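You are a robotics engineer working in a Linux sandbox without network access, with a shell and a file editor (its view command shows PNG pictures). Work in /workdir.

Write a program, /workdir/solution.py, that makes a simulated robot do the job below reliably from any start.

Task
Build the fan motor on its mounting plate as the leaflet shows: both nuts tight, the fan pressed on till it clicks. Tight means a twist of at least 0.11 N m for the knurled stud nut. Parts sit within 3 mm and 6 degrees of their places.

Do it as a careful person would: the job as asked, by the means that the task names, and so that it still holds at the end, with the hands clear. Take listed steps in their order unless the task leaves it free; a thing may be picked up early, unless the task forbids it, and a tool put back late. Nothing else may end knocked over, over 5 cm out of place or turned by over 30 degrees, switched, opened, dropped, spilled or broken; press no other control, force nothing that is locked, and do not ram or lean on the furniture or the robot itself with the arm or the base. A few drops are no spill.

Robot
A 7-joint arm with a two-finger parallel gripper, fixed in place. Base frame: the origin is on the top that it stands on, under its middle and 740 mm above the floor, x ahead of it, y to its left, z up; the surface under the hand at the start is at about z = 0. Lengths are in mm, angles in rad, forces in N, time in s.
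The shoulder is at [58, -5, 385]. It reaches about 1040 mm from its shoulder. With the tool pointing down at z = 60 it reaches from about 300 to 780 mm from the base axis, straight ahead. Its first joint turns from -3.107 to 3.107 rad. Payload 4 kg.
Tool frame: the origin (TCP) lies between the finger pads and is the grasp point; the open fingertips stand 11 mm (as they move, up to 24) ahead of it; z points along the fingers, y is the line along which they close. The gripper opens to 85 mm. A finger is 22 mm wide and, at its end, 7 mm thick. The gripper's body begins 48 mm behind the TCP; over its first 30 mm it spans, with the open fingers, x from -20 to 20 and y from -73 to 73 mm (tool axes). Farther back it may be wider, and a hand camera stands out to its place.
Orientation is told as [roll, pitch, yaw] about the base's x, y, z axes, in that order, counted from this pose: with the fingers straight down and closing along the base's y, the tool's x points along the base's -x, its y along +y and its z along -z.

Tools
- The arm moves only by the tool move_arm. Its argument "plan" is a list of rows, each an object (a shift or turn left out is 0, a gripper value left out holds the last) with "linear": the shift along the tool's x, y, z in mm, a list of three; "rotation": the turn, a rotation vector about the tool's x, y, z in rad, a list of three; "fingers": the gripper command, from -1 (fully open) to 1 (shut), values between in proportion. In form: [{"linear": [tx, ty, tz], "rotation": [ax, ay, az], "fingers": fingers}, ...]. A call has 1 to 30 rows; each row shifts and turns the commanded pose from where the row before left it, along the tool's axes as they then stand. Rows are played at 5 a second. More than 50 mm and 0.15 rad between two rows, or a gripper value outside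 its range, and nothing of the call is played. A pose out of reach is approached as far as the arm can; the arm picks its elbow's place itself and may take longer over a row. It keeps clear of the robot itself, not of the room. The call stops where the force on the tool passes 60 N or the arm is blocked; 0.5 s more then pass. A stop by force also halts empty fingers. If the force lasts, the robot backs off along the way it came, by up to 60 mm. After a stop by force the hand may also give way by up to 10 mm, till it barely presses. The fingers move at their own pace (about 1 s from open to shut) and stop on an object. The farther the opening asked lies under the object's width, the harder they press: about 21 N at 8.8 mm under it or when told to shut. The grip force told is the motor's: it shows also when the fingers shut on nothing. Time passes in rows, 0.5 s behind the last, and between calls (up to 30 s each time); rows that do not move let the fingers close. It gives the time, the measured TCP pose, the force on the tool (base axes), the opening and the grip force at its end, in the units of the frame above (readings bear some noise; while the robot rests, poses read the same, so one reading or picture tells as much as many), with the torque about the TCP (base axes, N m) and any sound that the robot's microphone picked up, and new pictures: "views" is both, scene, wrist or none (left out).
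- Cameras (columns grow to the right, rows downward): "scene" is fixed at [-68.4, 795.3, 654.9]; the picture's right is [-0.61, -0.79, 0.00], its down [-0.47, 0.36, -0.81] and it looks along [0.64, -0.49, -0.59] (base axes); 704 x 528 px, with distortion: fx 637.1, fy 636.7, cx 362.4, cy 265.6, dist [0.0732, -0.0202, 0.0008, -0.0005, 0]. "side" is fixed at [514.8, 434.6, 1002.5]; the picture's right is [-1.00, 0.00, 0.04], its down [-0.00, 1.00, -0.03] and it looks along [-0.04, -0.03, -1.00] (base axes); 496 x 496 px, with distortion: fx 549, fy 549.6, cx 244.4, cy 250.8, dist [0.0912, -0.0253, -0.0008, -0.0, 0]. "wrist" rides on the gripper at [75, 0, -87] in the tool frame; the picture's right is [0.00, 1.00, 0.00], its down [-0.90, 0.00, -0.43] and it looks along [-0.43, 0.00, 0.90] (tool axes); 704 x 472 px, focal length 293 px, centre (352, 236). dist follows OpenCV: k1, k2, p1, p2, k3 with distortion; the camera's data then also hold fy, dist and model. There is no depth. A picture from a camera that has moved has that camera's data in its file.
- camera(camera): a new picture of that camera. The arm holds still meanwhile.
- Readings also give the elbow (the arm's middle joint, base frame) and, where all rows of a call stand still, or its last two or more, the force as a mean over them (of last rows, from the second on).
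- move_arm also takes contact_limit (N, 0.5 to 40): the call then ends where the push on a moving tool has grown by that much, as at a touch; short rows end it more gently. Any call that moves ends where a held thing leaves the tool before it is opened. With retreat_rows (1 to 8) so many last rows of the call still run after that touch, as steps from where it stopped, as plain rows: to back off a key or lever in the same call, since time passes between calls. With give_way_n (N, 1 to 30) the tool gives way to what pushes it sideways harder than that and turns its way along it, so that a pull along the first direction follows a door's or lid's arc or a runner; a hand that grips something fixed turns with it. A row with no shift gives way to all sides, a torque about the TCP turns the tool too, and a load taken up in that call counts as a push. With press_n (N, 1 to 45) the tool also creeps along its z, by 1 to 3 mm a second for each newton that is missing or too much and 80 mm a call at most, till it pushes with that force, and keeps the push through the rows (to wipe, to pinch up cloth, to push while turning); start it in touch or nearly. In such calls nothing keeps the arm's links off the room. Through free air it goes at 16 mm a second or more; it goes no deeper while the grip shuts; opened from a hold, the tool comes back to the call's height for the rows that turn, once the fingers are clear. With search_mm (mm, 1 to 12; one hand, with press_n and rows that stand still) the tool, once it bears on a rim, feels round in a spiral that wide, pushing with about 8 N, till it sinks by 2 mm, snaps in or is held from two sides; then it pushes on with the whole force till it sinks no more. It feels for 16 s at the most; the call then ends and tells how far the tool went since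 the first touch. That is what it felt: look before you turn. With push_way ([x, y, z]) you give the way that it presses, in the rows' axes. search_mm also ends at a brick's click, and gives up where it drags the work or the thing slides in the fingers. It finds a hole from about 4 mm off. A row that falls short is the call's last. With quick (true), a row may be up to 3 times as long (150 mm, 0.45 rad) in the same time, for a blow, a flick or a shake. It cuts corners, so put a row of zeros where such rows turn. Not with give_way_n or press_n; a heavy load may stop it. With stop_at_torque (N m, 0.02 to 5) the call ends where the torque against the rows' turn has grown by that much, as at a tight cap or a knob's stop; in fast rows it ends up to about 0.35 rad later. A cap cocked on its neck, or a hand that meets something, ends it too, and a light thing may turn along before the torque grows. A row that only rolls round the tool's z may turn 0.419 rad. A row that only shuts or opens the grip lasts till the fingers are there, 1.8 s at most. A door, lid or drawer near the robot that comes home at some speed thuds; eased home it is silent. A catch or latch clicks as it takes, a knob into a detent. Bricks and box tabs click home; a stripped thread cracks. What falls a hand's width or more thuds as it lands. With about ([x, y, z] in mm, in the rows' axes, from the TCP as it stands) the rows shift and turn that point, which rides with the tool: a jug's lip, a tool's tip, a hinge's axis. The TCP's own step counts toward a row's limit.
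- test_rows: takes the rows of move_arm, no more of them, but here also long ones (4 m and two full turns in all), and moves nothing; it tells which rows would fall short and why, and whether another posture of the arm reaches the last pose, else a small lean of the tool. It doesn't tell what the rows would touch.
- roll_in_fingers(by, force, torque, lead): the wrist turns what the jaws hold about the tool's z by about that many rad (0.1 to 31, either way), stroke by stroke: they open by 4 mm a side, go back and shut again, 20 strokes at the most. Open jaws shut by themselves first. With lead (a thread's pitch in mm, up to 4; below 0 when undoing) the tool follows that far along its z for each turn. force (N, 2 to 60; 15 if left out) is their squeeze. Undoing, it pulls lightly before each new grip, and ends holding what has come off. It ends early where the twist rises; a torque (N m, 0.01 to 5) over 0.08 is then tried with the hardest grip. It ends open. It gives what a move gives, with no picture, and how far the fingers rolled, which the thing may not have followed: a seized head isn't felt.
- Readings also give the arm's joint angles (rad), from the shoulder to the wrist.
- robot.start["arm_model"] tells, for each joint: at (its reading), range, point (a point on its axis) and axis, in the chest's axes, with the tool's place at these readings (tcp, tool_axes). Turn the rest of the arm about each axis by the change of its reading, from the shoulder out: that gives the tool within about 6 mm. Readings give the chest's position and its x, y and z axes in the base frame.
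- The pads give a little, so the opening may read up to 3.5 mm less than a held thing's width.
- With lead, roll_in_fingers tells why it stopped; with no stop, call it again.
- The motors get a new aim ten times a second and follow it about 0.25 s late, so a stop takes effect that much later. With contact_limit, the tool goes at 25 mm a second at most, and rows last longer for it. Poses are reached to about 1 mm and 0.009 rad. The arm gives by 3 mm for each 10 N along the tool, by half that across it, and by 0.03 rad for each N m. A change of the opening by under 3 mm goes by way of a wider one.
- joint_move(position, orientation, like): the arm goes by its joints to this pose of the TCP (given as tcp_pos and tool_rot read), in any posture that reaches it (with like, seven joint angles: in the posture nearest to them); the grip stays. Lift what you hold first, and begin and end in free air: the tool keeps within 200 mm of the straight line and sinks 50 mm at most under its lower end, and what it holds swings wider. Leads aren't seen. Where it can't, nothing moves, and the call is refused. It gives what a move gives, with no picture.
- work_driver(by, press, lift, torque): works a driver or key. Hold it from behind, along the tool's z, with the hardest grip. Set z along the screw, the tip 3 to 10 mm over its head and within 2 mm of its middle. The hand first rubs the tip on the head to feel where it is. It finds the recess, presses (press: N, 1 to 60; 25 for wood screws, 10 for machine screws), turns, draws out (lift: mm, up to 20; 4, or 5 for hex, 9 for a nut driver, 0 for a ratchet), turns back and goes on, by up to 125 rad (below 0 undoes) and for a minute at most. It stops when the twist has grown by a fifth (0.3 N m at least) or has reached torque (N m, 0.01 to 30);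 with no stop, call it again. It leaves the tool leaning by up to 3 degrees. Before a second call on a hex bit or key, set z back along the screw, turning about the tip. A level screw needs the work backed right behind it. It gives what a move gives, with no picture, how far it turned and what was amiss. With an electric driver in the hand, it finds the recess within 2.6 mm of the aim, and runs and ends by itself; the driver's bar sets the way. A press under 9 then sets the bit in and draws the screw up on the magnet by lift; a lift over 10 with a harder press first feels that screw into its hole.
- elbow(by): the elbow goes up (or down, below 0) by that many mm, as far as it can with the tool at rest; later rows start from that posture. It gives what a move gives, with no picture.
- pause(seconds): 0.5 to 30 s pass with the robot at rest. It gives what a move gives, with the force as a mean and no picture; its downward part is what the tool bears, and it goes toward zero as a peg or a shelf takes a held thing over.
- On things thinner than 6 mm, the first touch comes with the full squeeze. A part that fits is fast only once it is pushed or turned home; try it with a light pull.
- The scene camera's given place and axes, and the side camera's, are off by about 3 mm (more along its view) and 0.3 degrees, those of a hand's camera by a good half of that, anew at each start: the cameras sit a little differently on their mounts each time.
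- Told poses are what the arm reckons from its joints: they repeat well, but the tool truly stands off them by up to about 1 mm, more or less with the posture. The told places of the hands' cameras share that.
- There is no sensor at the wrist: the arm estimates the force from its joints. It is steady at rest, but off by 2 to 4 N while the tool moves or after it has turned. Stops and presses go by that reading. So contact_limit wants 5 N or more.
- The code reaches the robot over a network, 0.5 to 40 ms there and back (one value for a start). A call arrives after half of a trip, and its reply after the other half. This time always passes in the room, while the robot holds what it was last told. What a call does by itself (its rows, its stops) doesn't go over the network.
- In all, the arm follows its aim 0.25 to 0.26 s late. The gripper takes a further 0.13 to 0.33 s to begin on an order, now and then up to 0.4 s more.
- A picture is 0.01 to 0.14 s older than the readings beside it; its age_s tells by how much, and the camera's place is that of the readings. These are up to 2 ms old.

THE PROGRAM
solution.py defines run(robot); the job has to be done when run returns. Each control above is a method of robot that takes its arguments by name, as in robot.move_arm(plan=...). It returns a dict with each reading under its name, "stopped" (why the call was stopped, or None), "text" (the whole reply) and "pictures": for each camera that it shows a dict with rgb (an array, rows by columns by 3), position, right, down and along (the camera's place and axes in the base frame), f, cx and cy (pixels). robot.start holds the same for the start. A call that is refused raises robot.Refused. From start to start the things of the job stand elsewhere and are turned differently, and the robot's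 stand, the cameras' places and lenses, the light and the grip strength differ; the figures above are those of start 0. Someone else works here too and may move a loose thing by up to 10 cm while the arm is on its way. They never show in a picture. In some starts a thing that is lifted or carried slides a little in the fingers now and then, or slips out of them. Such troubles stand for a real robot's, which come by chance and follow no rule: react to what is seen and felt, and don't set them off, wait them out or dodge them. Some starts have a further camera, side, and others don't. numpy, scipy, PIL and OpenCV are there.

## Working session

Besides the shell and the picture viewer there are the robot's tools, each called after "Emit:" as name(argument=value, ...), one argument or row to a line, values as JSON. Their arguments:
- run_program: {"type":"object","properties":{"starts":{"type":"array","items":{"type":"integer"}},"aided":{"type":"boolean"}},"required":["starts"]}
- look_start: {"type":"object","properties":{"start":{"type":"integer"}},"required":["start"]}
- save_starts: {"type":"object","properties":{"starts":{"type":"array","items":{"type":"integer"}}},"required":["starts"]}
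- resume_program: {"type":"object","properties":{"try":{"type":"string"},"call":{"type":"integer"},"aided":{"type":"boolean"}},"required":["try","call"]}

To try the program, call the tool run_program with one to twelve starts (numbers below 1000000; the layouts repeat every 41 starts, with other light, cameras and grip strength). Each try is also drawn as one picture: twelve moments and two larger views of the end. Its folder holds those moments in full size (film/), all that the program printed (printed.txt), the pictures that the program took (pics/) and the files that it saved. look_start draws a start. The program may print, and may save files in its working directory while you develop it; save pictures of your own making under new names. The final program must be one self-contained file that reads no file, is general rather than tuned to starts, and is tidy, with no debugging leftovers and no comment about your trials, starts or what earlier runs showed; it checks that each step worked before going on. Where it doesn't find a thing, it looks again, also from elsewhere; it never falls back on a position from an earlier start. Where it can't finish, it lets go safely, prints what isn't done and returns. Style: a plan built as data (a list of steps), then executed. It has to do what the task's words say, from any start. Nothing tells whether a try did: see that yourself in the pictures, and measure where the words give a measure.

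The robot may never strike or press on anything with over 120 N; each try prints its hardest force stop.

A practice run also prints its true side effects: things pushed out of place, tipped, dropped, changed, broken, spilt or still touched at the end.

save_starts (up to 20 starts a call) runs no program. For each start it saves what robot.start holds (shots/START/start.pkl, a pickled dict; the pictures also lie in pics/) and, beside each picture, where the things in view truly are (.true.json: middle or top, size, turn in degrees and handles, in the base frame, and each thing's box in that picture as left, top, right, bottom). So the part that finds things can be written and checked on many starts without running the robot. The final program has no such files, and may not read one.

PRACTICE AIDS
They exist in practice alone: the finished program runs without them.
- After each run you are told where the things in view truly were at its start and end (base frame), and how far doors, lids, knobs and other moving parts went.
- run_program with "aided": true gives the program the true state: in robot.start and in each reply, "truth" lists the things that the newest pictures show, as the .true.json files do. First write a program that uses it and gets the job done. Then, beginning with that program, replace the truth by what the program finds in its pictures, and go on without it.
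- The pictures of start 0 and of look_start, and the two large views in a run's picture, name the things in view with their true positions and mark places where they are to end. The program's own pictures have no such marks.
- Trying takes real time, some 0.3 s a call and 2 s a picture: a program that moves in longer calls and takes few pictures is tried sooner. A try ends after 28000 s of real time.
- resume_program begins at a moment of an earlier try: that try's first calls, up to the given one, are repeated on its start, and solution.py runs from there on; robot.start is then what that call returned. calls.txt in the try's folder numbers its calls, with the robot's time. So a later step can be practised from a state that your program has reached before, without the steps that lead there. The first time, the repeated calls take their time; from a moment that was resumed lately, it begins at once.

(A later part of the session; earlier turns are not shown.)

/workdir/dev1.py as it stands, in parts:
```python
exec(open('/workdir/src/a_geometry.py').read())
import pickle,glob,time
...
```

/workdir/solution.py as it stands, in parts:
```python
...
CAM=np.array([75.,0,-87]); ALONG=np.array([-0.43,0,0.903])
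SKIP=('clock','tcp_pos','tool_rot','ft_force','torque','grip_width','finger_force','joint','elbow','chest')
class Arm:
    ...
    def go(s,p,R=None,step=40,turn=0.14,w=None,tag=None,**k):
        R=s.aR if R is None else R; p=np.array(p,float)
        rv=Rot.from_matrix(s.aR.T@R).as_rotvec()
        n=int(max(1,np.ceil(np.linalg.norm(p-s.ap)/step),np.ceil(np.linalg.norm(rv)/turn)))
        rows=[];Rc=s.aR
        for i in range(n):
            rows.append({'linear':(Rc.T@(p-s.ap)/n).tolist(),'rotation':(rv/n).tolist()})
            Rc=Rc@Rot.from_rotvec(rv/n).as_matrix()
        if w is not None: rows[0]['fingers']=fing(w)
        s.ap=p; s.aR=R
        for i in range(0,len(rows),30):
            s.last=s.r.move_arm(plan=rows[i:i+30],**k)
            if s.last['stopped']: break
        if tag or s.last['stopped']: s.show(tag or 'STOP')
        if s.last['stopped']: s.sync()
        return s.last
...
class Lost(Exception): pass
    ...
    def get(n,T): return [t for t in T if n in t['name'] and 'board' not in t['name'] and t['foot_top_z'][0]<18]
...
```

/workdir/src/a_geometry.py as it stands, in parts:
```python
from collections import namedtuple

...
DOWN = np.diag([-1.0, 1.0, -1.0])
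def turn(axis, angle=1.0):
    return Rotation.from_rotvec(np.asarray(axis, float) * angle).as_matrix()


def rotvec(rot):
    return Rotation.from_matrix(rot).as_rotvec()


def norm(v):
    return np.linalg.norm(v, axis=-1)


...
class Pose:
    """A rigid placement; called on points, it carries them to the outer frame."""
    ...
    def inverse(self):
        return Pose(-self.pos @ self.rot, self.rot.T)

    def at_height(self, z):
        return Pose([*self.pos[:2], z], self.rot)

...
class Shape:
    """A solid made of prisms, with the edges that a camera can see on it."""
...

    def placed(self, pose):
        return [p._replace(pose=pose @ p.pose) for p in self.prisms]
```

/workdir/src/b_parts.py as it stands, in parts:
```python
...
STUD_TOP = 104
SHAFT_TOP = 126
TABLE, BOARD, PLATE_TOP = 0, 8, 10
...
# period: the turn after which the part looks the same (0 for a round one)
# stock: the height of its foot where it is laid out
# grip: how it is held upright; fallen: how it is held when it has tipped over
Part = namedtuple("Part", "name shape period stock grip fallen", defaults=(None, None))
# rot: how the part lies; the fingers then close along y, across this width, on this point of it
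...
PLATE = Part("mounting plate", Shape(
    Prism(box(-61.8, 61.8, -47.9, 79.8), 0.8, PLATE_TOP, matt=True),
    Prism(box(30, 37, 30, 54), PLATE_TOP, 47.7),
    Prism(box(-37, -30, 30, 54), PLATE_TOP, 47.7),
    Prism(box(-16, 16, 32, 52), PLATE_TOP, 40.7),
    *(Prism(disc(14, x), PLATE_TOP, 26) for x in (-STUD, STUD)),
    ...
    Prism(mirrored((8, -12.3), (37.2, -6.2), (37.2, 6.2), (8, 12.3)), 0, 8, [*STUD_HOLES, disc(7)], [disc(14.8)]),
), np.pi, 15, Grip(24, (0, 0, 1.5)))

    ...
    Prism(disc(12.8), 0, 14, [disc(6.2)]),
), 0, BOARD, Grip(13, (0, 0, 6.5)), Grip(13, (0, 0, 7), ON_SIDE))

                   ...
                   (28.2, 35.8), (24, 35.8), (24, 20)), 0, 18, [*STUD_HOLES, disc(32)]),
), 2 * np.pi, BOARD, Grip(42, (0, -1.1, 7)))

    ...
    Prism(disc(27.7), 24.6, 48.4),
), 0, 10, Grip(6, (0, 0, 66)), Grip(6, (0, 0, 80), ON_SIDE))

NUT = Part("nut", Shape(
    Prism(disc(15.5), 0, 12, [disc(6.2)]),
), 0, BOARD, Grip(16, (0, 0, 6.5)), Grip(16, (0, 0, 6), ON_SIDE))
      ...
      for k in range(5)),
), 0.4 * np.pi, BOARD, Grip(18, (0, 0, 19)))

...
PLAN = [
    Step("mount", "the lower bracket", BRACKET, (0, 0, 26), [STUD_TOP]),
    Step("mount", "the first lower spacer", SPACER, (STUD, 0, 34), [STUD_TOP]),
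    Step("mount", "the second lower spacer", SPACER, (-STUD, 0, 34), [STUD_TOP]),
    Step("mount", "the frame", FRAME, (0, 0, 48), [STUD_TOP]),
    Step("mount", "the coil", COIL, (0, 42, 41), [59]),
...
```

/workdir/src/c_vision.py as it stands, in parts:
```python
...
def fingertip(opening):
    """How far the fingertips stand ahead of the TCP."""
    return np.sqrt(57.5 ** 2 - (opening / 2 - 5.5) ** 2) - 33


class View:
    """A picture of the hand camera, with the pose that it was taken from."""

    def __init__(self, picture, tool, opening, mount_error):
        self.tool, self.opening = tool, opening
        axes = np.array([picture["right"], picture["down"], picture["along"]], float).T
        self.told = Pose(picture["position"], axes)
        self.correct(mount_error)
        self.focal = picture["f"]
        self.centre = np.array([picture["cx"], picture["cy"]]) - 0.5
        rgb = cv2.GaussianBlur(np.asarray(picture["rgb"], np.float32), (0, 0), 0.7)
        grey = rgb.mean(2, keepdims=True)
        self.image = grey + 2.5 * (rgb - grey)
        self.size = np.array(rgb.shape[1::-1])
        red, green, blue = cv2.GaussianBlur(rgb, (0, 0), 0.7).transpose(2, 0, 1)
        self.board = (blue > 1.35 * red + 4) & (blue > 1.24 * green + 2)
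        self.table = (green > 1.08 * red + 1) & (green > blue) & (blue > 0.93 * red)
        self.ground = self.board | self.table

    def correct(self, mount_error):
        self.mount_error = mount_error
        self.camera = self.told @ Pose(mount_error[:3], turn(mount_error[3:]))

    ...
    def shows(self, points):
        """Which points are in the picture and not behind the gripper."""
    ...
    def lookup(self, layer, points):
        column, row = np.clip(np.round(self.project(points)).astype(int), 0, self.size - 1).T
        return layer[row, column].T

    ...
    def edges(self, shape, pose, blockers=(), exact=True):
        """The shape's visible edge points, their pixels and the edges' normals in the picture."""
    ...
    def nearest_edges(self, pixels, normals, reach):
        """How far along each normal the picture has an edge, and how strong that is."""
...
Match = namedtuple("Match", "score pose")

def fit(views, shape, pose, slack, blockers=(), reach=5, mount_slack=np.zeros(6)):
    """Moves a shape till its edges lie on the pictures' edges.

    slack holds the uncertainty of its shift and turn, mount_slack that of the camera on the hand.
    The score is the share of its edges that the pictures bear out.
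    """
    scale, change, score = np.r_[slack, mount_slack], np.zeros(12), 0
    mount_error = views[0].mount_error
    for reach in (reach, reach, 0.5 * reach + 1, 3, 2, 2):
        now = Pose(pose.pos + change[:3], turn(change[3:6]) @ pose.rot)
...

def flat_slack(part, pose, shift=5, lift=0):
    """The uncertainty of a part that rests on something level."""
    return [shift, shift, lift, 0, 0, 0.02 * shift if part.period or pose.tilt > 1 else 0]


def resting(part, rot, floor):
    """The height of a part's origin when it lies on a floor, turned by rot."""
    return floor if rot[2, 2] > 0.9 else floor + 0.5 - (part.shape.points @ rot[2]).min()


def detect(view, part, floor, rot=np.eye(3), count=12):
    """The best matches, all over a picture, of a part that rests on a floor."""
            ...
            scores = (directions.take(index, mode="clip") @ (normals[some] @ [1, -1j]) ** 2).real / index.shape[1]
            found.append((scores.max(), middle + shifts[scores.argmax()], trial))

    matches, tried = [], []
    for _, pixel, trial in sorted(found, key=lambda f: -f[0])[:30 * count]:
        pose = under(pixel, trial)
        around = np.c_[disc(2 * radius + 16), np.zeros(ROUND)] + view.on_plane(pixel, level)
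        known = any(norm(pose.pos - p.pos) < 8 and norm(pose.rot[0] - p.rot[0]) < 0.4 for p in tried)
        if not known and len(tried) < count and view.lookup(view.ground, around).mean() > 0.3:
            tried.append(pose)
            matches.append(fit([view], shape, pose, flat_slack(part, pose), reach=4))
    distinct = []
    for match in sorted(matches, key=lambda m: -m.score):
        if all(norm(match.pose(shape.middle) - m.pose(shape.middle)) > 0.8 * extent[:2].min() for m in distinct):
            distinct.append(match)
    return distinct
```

View /workdir/v/a.png

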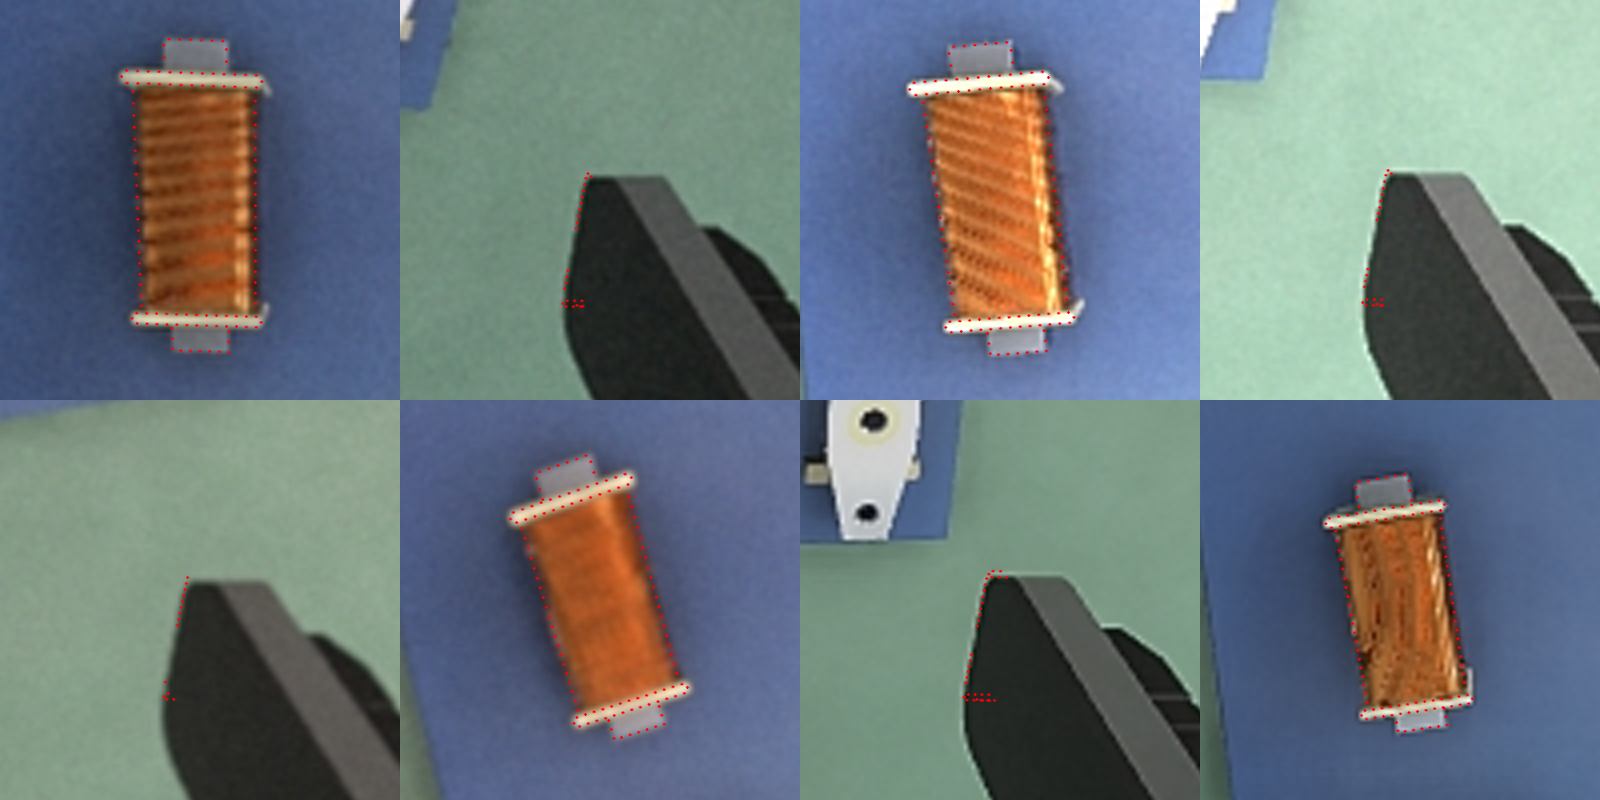

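```bash
cd /workdir && python3 - <<'E'
p='/workdir/src/c_vision.py'; s=open(p).read()
a=s.index('def fit('); b=s.index('def flat_slack')
s=s[:a]+'''def fit(views, shape, pose, slack, blockers=(), reach=5, heading=0.0, mount_slack=np.zeros(6)):
    """Moves a shape till its edges lie on the pictures' edges.

    slack holds the uncertainty of its shift and turn, in axes turned by heading; mount_slack holds
    that of the camera on the hand. The score is the share of its edges that the pictures bear out.
    """
    scale, change, score = np.diag(np.r_[slack, mount_slack]), np.zeros(12), 0
    scale[:6] = np.kron(np.eye(2), turn(Z, heading)) @ scale[:6]
    mount_error = views[0].mount_error
    for reach in (reach, reach, 0.5 * reach + 1, 3, 2, 2):
        now = Pose(pose.pos + change[:3], turn(change[3:6]) @ pose.rot)
        rows = []
        for view in views:
            view.correct(mount_error + change[6:])
            points, pixels, normals = view.edges(shape, now, blockers)
            if len(points) >= 8:
                seen = view.camera.inverse()(points)
                local = view.focal / seen[:, 2:] * np.c_[normals, -(normals * seen[:, :2]).sum(1) / seen[:, 2]]
                pull = local @ view.camera.rot.T
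                offset, strength = view.nearest_edges(pixels, normals, reach)
                rows.append(np.c_[offset, strength, pull, np.cross(points - now.pos, pull),
                                  -local, -np.cross(seen, local)])
        if not rows:
            return Match(0, pose)
        rows = np.concatenate(rows)
        offset, strength, slopes = rows[:, 0], rows[:, 1] ** 2, rows[:, 2:]
        score = np.mean(strength / (strength + 36) * np.exp(-(offset / 0.8) ** 2))
        weighted = (slopes @ scale).T * strength / (strength + 100) / (1 + (4 * offset / reach) ** 2)
        change = scale @ np.linalg.solve(weighted @ slopes @ scale + np.eye(12), weighted @ (offset + slopes @ change))
    return Match(score, Pose(pose.pos + change[:3], turn(change[3:6]) @ pose.rot))


def best(matches):
    return max(matches, key=lambda match: match.score)


'''+s[b:]
s=s.replace('''        if not known and len(tried) < count and view.lookup(view.ground, around).mean() > 0.3:
''','''        if known or len(tried) == count or view.shows(pose(shape.edges[:, 0])).mean() < 0.7:
            continue
        if view.lookup(view.ground, around).mean() > 0.3:
''')
open(p,'w').write(s)

p='/workdir/src/a_geometry.py'; s=open(p).read()
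s=s.replace('''    def placed(self, pose):''','''    def tops(self, pose):
        """Its highest points, 2 mm apart, in the base frame."""
        points = pose(self.points)
        points = points[np.argsort(-points[:, 2])]
        return points[np.unique(points[:, :2] // 2 @ [1, 4096], return_index=True)[1]]

    def placed(self, pose):''')
s=s.replace("from collections import namedtuple","import re\nfrom collections import namedtuple")
open(p,'w').write(s)

p='/workdir/src/b_parts.py'; s=open(p).read()
s=s.replace('''# stock: the height of its foot where it is laid out
''','''# stock: the height of its foot where it is laid out
# reversible: whether it is the same upside down
''')
s=s.replace('"name shape period stock grip fallen", defaults=(None, None))','"name shape period stock reversible grip fallen", defaults=(False, None, None))')
s=s.replace("np.pi, 15, Grip","np.pi, 15, True, Grip").replace("0, BOARD, Grip","0, BOARD, True, Grip").replace("2 * np.pi, BOARD, Grip","2 * np.pi, BOARD, False, Grip").replace("0.4 * np.pi, BOARD, Grip","0.4 * np.pi, BOARD, False, Grip").replace("np.pi, BOARD, Grip","np.pi, BOARD, True, Grip").replace("0, 10, Grip","0, 10, False, Grip")
open(p,'w').write(s)
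E
cat > src/d_arm.py <<'E'
# ---------------------------------------------------------------- the arm

OPEN = 85
TRAVEL = 165
TOUCH = 10
SHOULDER = np.array([60, 0, 385])


class Setback(Exception):
    """Something went wrong that another attempt may put right."""


class Dropped(Setback):
    """The held part has left the fingers."""


class Failure(Exception):
    """The job cannot go on."""


def hand(pos, yaw=0.0, lean=0.0):
    """A tool pose with the fingers down; a positive lean tips the hand towards its camera."""
    return Pose(pos, turn(Z, yaw) @ turn(Y, -lean) @ DOWN)


def wrist_yaw(tool):
    """The tool's yaw, counted within the wrist's range."""
    return (tool.yaw + 1.5 * np.pi) % (2 * np.pi) - 1.5 * np.pi


def reachable(tool):
    return 300 < norm(tool([0, 0, -309.5]) - SHOULDER) < 720 and -4.1 < wrist_yaw(tool) < 0.36


def above(point, height=TRAVEL):
    """A pose within reach from which the camera looks down on a point."""
    poses = (hand([point[0] + 20 - back, point[1], height], 0, lean)
             for back in range(0, 200, 20) for lean in np.arange(0, 0.01 + back / 150, 0.05))
    return next(filter(reachable, poses), None)


def path(start, end, pace=None):
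    """Rows from one pose to another, of pace mm each or else eased in and out."""
    yaws = wrist_yaw(start), wrist_yaw(end)
    first = turn(Z, -yaws[0]) @ start.rot
    lean = rotvec(turn(Z, -yaws[1]) @ end.rot @ first.T)
    length = max(norm(end.pos - start.pos) / (pace or 28), (abs(yaws[1] - yaws[0]) + norm(lean)) / 0.09)
    shares = np.linspace(0, 1, int(length + 0.9) + 1 + (length < 0.1))
    shares = shares if pace else (1 - np.cos(np.pi * shares)) / 2
    poses = [Pose(start.pos + share * (end.pos - start.pos),
                  turn(Z, yaws[0] + share * (yaws[1] - yaws[0])) @ turn(lean, share) @ first) for share in shares]
    steps = [before.inverse() @ after for before, after in zip(poses, poses[1:])]
    return [{"linear": step.pos.tolist(), "rotation": rotvec(step.rot).tolist()} for step in steps]


def headroom(tool, opening, tops):
    """How far the hand can sink before it meets one of these points."""
    tip, inner = fingertip(opening), opening / 2
    boxes = np.array([[(-12, inner, tip - 22), (12, inner + 8, tip)],
                      [(-13, inner, tip - 40), (13, inner + 17, tip - 22)],
                      [(-20, inner + 3, -48), (20, inner + 40, tip - 40)],
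                      [(-21, 0, -78), (21, 74, -48)],
                      [(-45, 0, -140), (100, 55, -76)],
                      [(-50, 0, -330), (50, 50, -140)]])
    points, up = tool.inverse()(tops), tool.rot[2] + 1e-9
    room = np.inf
    for corners in np.concatenate([boxes, boxes * [1, -1, 1]]):
        ends = (corners[:, None] - points) / up
        enter, leave = ends.min(0).max(1), ends.max(0).min(1)
        room = enter[enter < leave].min(initial=room)
    return room


def fingers(opening):
    return {"fingers": float(np.clip(1 - 2 * opening / OPEN, -1, 1))}


class Arm:
    """The robot, moved by poses in the base frame."""

    def __init__(self, robot):
        self.robot, self.reply = robot, robot.start
        self.aim = self.tool
        self.mount_error = np.zeros(6)
        self.loaded = False
        self.clicked = False

    @property
    def tool(self):
        return Pose(self.reply["tcp_pos"], Rotation.from_euler("xyz", self.reply["tool_rot"]).as_matrix() @ DOWN)

    @property
    def opening(self):
        return self.reply["grip_width"]

    def play(self, rows, **options):
        """Plays rows and tells why they were stopped, if they were."""
        self.reply = self.robot.move_arm(plan=rows, **options)
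        stopped = self.reply["stopped"] or ""
        self.clicked |= bool(re.search("heard.*(snap|click)", self.reply["text"]))
        if stopped or "out of reach" in self.reply["text"]:
            self.aim = self.tool
        if self.loaded and (self.opening < 2 or "left the tool" in stopped):
            self.loaded = False
            raise Dropped("the part slipped out of the fingers")
        return stopped

    def move(self, target, pace=None, opening=None, **options):
        rows = path(self.aim, target, pace)
        if opening is not None:
            rows[0].update(fingers(opening))
            rows.append(fingers(opening))
        self.aim = target
        return any(self.play(rows[i:i + 30], **options) for i in range(0, len(rows), 30))

    def go(self, target, opening=None):
        """Moves through free air, and learns from what is left of the way."""
        if self.move(target, opening=opening) or norm(self.tool.pos - target.pos) > 6:
            self.aim = self.tool
            raise Setback("the arm was held up on its way")
        self.aim = Pose(self.aim.pos + 0.4 * (self.tool.pos - self.aim.pos),
                        turn(rotvec(self.tool.rot @ self.aim.rot.T), 0.15) @ self.aim.rot)

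    def feel(self, target, pace):
        """Moves till something bears the hand, and tells whether something does."""
        for _ in range(12):
            before = self.tool.pos
            if not self.move(target, pace, contact_limit=TOUCH):
                return False
            if norm(self.tool.pos - before) < 1:
                break
            pace = min(pace, 2)
        return True

    def rise(self, height=TRAVEL):
        if self.aim.pos[2] < height - 3:
            self.go(self.aim.at_height(height))

    def grip(self, opening):
        self.loaded = False
        self.play([fingers(opening)])

    def look(self, tool=None, opening=None):
        if tool:
            self.go(tool, opening)
        picture = self.robot.camera(camera="wrist")["pictures"]["wrist"]
        return View(picture, self.tool, self.opening, self.mount_error)

    def unwind(self, position):
        """Brings the arm into the posture that it works in, with the elbow up."""
        self.rise(position[2] + 10)
        self.reply = self.robot.joint_move(position=[float(p) for p in position], orientation=[0, 0, -np.pi / 2],
                                           like=[0.3, 0.5, -0.56, 1.4, 0.28, 1.24, 0.67])
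        self.aim = self.tool


E
cat > src/e_job.py <<'E'
# ---------------------------------------------------------------- the job

SEEN = 0.5
ATTEMPTS = 8
STROKE = 1.56
NUT_SQUEEZE = 30


def grasp_on(point, width, floor, yaw, lean):
    """The tool pose that has the pads' lower end on a point, with the fingertips off the floor."""
    pad = np.array([10 * np.sin(lean), 0, fingertip(width) - 4])
    tool = hand(point, yaw, lean) @ Pose(-pad)
    lowest = tool([11 * np.sign(lean), 0, fingertip(width)])[2]
    return tool + max(0, floor + 1.5 - lowest) * Z


def turned_over(part, pose):
    return pose @ Pose(2 * part.shape.middle[2] * Z, turn(X, np.pi))


class Job:
    def __init__(self, robot):
        self.arm = Arm(robot)
        self.plate = None
        self.motor = PLATE.shape
        self.lookouts = []
        self.sighted = {}
        self.part = self.held = None

    # finding the plate

    def survey(self):
        """Finds the plate and the parts, and calibrates the hand camera on the plate."""
        arm = self.arm
        boards = View(arm.robot.start["pictures"]["scene"], Pose(), OPEN, np.zeros(6)).boards()
        spots = [np.mean(boards, axis=0)] * (len(boards) > 1) + [turn(Z, a)[:2, 0] * 520 for a in (0.6, 1.0, 0.2)]
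        arm.unwind([*spots[0], 380])
        for spot in spots:
            overview = arm.look(hand([*(spot - [0, 25]), 340], -np.pi / 2), OPEN)
            self.lookouts = overview.boards()
            for match in detect(overview, PLATE, TABLE)[:1]:
                if match.score > 0.4 and self.calibrate(overview, match.pose):
                    return
            arm.rise(340)
        raise Failure("the mounting plate is not to be seen")

    def calibrate(self, overview, plate):
        middle = plate(PLATE.shape.middle)
        views = [self.arm.look(hand(middle + 15 * turn(Z, yaw)[:, 0], yaw).at_height(150))
                 for yaw in (-np.pi / 2, -np.pi, 0)]
        self.arm.rise()
        boards = [self.arm.look(tool) for tool in (above(spot, 200) for spot in self.lookouts) if tool]
        for reach in (12, 5):
            score, plate = fit([*views, overview], PLATE.shape, plate, [10, 10, 0.7, 0, 0, 0.2], reach=reach,
                               mount_slack=[2, 2, 3, 0.003, 0.003, 0.003])
        if score < SEEN:
            return False
        self.plate, self.arm.mount_error = plate.at_height(TABLE), overview.mount_error
        for view in boards:
            view.correct(self.arm.mount_error)
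        for part in {step.part.name: step.part for step in PLAN}.values():
            self.sighted[part.name] = [m for view in boards for m in detect(view, part, part.stock) if m.score > 0.45]
        return True

    def track_plate(self, view):
        """Follows the plate, which is loose, in a new picture."""
        load = [(self.part.shape, view.tool @ self.held)] if self.arm.loaded else []
        match = fit([view], PLATE.shape, self.plate, [3, 3, 0, 0, 0, 0.02], [(self.motor, self.plate), *load], reach=6)
        if match.score > SEEN:
            self.plate = match.pose
        return match.score > SEEN

    # finding and picking a part

    def settle(self, views, part, pose):
        """Fits a part in close views, on whichever floor suits them best."""
        eye, middle = views[0].camera.pos, pose(part.shape.middle)
        matches = []
        for floor in {part.stock, BOARD, TABLE}:
            rise = resting(part, pose.rot, floor) - pose.pos[2]
            guess = pose + (eye - middle) * rise / (eye - middle)[2]
            matches += [fit(views, part.shape, guess @ Pose(shift), flat_slack(part, pose))
                        for shift in (0 * X, 2 * X, -2 * X)]
        return best(matches)

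    def obstacles(self):
        return np.concatenate([self.motor.tops(self.plate)])

    def choose_grasp(self, part, pose, view):
        grip, floor = part.grip, min(pose.pos[2], BOARD)
        yaws = pose.yaw + np.arange(0, 2 * np.pi, np.pi if part.period >= np.pi else np.pi / 6)
        tops = self.obstacles()
        options = []
        for yaw in yaws:
            for lean in np.arange(0, 0.6, 0.02):
                tool = grasp_on(pose(grip.point), grip.width, floor, yaw, lean)
                if reachable(tool) and headroom(tool, grip.width + 10, tops) > 0:
                    options.append((10 * abs(lean) + abs(wrist_yaw(tool)), yaw - pose.yaw, lean))
                    break
        return min(options)[1:] if options else None

    def approach(self, part, pose):
        """Looks closely at a sighted part and gives its pose and the grasp, or None if it isn't there."""
        arm, grip = self.arm, part.grip
        arm.rise()
        far = arm.look(above(pose(part.shape.middle)), OPEN)
        score, pose = best(fit([far], part.shape, pose @ Pose(x * X), flat_slack(part, pose)) for x in (0, -2, 2))
        choice = score > SEEN and self.choose_grasp(part, pose, far)
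        if not choice:
            return None
        grasp = grasp_on(pose(grip.point), grip.width, min(pose.pos[2], BOARD), pose.yaw + choice[0], choice[1])
        hover = grasp + (part.shape.size[2] - grip.point[2] + 14) * Z
        arm.go(hover.at_height(max(hover.pos[2], TRAVEL - 15)), grip.width + 10)
        near = arm.look(hover)
        score, pose = self.settle([near, far], part, pose)
        if score < SEEN:
            return None
        return pose, grasp_on(pose(grip.point), grip.width, min(pose.pos[2], BOARD), pose.yaw + choice[0], choice[1])

    def find(self, part):
        sighted = self.sighted[part.name]
        sighted.sort(key=lambda m: norm(m.pose.pos - SHOULDER) / 5000 - min(m.score, 0.6 if part.period else 0.75))
        while sighted:
            found = self.approach(part, sighted.pop(0).pose)
            if found:
                return found
        raise Failure(f"no {part.name} is to be seen within reach")

    def pick(self, part):
        arm = self.arm
        pose, grasp = self.find(part)
        arm.go(grasp.at_height(arm.aim.pos[2] - 4))
        if arm.feel(grasp, 5) and arm.tool.pos[2] > grasp.pos[2] + 2.5:
            raise Setback("the fingers met something beside the part")
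        arm.grip(0)
        if abs(arm.opening - part.grip.width) > 3:
            raise Setback("the fingers missed the part")
        arm.loaded, self.part, self.held = True, part, arm.tool.inverse() @ pose
        square = turn(Z, -self.held.yaw if abs(self.held.yaw) < 1 else np.pi - self.held.yaw) @ self.held.rot
        square = square if part.period >= np.pi else self.held.rot
        self.held = Pose(self.held(part.grip.point) * [1, 0, 1] - square @ part.grip.point, square)
        arm.move(grasp + 25 * Z, pace=5)
        arm.rise(max(TRAVEL, grasp.pos[2] - pose.pos[2] + SHAFT_TOP + 14))

    # mounting

    def check_hold(self, view):
        """Sees how far the held part has slid in the fingers."""
        pose = view.tool @ self.held
        score, pose = best(fit([view], self.part.shape, pose + slide * Z, [0.1, 0, 5, 0, 0, 0], heading=view.tool.yaw)
                           for slide in (0, -3, -6, -9))
        if score > 0.35:
            self.held = view.tool.inverse() @ pose
        return score > 0.35

    def goal(self, step):
        """The tool pose that has the held part on its seat."""
        part = step.part
        seats = [self.plate @ Pose(step.seat, turn(Z, yaw)) for yaw in np.arange(0, 6.28, part.period or np.pi / 12)]
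        liked = self.plate.yaw - np.pi * (part is NUT)
        return min(filter(reachable, (seat @ self.held.inverse() for seat in seats)),
                   key=lambda tool: abs(wrist_yaw(tool) - liked))

    def insert(self, step):
        """Lowers the held part to its seat, and tells whether it was felt to rest there."""
        arm = self.arm

        def at(height):
            return self.goal(step) + (height - step.seat[2]) * Z

        arm.go(at(SHAFT_TOP + 14))
        view = arm.look(at(max(*step.entries, STUD_TOP) + 14))
        self.check_hold(view)
        if not self.track_plate(view):
            raise Failure("the plate has moved")
        arm.go(at(max(*step.entries, STUD_TOP) + 8))
        for entry in step.entries:
            if arm.aim.pos[2] > at(entry + 4).pos[2]:
                arm.feel(at(entry + 3), 4)
            arm.move(at(entry - 4), pace=1)
            if arm.tool.pos[2] > arm.aim.pos[2] + 2.5:
                raise Failure("stuck on the entry")
        arm.feel(at(step.seat[2] + 4), 4)
        borne = arm.feel(at(step.seat[2] - 6), 1)
        return borne and abs(arm.tool.pos[2] - self.goal(step).pos[2]) < 2.5

    def is_seated(self, step):
        seat = self.plate @ Pose(step.seat)
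        view = self.arm.look(above(seat.pos), OPEN)
        self.track_plate(view)
        seat = self.plate @ Pose(step.seat)
        score, pose = fit([view], step.part.shape, seat, [0.2, 0.2, 3, 0, 0, 0], [(self.motor, self.plate)])
        return score > SEEN and norm(pose.pos - seat.pos) < 2.5

    def mount(self, step):
        arm = self.arm
        self.pick(step.part)
        arm.clicked = False
        felt = self.insert(step)
        arm.grip(arm.opening + 5)
        arm.move(arm.aim + 20 * Z, pace=8)
        arm.rise()
        seen = self.is_seated(step)
        if not (felt or seen):
            raise Failure("it does not sit in its place")
        self.motor = Shape(*self.motor.prisms, *step.part.shape.placed(Pose(step.seat)))

    def tighten(self, step):
        """Turns a nut in quarter turns till it sinks no more and the fingers slip on it."""
        arm, width = self.arm, NUT.grip.width
        nut = self.plate @ Pose(step.seat) + 5 * Z
        shut = 0
        for turns in range(13):
            place = [*nut.pos[:2], nut.pos[2] + 3 + fingertip(width)]
            start, end = (hand(place, self.plate.yaw - np.pi + side * STROKE / 2) for side in (1, -1))
            if not turns:
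                arm.go(end.at_height(TRAVEL), width + 6)
            views = [arm.look(end), arm.look(start)]
            before = nut.pos[2]
            score, nut = fit(views, NUT.shape, nut + -0.4 * Z, [2, 2, 2, 0, 0, 0], [(PLATE.shape, self.plate)])
            if turns > 4 and before - nut.pos[2] < 0.3 and nut.pos[2] < step.seat[2] + 2:
                return arm.rise()
            for stroke in range(4):
                if stroke:
                    arm.play([{"rotation": [0, 0, -STROKE / 4]}] * 4)
                arm.grip(shut)
                if not shut and arm.reply["finger_force"] > NUT_SQUEEZE + 2:
                    shut = width - 8.8 * NUT_SQUEEZE / arm.reply["finger_force"]
                arm.play([{"rotation": [0, 0, STROKE / 4]}] * 4)
                arm.grip(width + 6)
            arm.aim = arm.aim @ Pose(rot=turn(Z, STROKE))
        raise Failure("the nut does not come tight")

    def press(self, step):
        if not self.arm.clicked:
            raise Failure("no click")


def run(robot):
    job = Job(robot)
    job.survey()
    for step in PLAN:
        getattr(job, step.action)(step)
    job.arm.rise(250)
E
cat > hook.py <<'E'

# ======== DEV HOOKS
import pickle as _pk, traceback as _tb
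np.set_printoptions(precision=1, suppress=True, linewidth=200)
_LOG=[]; _TXT=[]; _S=dict(tag='survey',truth=None,line='')
def _p(*a): _TXT.append(' '.join(str(x) for x in a))
def _q(s): _S['line']+=' '+s
class _R:
    def __init__(s,r): s._r=r; s.start=r.start; s.Refused=r.Refused; s.n=0
    def __getattr__(s,k):
        f=getattr(s._r,k)
        def g(**kw):
            r=f(**kw); s.n+=1
            if k=='camera':
                _S['truth']=r.get('truth'); a=_S['job'].arm; p=dict(r['pictures'][kw['camera']]); p.update(name=f"{_S['tag']}#{len(_LOG)}",tcp=a.tool.pos,R=a.tool.rot,truth=r.get('truth'),w=a.opening,e=a.mount_error); _LOG.append(p); _p(s.n,'pic',p['name'])
            elif 'tcp_pos' in r:
                ex=[x for x in r['text'].split('\n') if not x.startswith(('clock','tcp_pos','tool_rot','ft_force','torque','grip_width','finger_force','joint','elbow','chest','mean'))]
                _p(s.n,r['clock'],len(kw.get('plan',())),{k:v for k,v in kw.items() if k!='plan'} or '',r['tcp_pos'],r['tool_rot'],'e',np.array(r['tcp_pos'])-_S['job'].arm.aim.pos,'F',r['ft_force'],r['torque'],'w',r['grip_width'],r['finger_force'],ex or '')
            return r
        return g
def _true(part,pose):
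    n=part.name.split()[-1]; T=[t for t in _S['truth'] or [] if n in t['name'] and 'board' not in t['name']]
    if not T: return ''
    c=pose(part.shape.middle); t=min(T,key=lambda t:norm(c-t['centre'])); d=c-t['centre']
    return '(%.1f %.1f %.1f)'%tuple(d)
def _wrap(cls,name,after=None,before=None):
    f=getattr(cls,name)
    def g(self,*a,**k):
        if before: before(self,*a)
        r=f(self,*a,**k)
        if after: after(self,r,*a)
        return r
    setattr(cls,name,g)
_fit,_best=fit,best
def fit(*a,**k):
    m=_fit(*a,**k); _S['m']=m
    if _S['tag'].endswith('tighten') and a[1] is NUT.shape: _p('NUT',round(m.score,2),np.round(m.pose.pos,2).tolist(),[(t['centre'],t['yaw']) for t in _S['truth'] or [] if 'nut' in t['name'] and norm(np.subtract(t['centre'],m.pose.pos))<15]); _q('%.2f'%m.pose.pos[2])
    return m
def best(ms):
    _S['m']=m=_best(ms); return m
_wrap(Job,'__init__',lambda j,r,*a:_S.update(job=j))
def _start(j,step):
    print(_S['line']); _S['tag']=f"{[s is step for s in PLAN].index(True)}{step.part.name.split()[-1]}_{step.action}"; _S['line']=f"{j.arm.reply['clock']:.0f} {_S['tag'].replace('_mount','')}"; _p('=====',_S['tag'])
for _n in ('mount','tighten','press'): _wrap(Job,_n,before=_start)
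_wrap(Job,'calibrate',lambda j,r,*a:_q(f"cal {r} {j.arm.mount_error[:3]}"))
_wrap(Job,'approach',lambda j,r,part,*a:_q(f"A{_S['m'].score:.2f}"+(_true(part,_S['m'].pose) if r else 'X')))
_wrap(Job,'check_hold',lambda j,r,v:_q(f"H{_S['m'].score:.2f}"+_true(j.part,_S['m'].pose)+'s%.1f'%(j.held.pos[2]-_S['h'].pos[2])),lambda j,v:_S.update(h=j.held))
_wrap(Job,'track_plate',lambda j,r,v:_q(f"P{_S['m'].score:.2f}"+_true(PLATE,_S['m'].pose).rsplit(' ',1)[0]))
_wrap(Job,'insert',lambda j,r,step:_q(f"F{int(bool(r))} {(j.arm.tool@j.held).pos[2]-step.seat[2]:.1f}"))
_wrap(Job,'is_seated',lambda j,r,step:_q(f"S{_S['m'].score:.2f} {_S['m'].pose.pos[2]-step.seat[2]:.1f}"))
_run=run
def run(robot):
    try: _run(_R(robot))
    except Exception: print(_tb.format_exc()[-700:])
    finally:
        print(_S['line']); _pk.dump(_LOG,open('log.pkl','wb')); open('trace.txt','w').write('\n'.join(_TXT))
E
cat > mk.sh <<'E'
#!/bin/bash
cd /workdir; cat src/[a-z]_*.py "$@" > solution.py; python3 -c "import solution" && wc -l solution.py
E
chmod +x mk.sh; ./mk.sh hook.py
```

```text
893 solution.py
```

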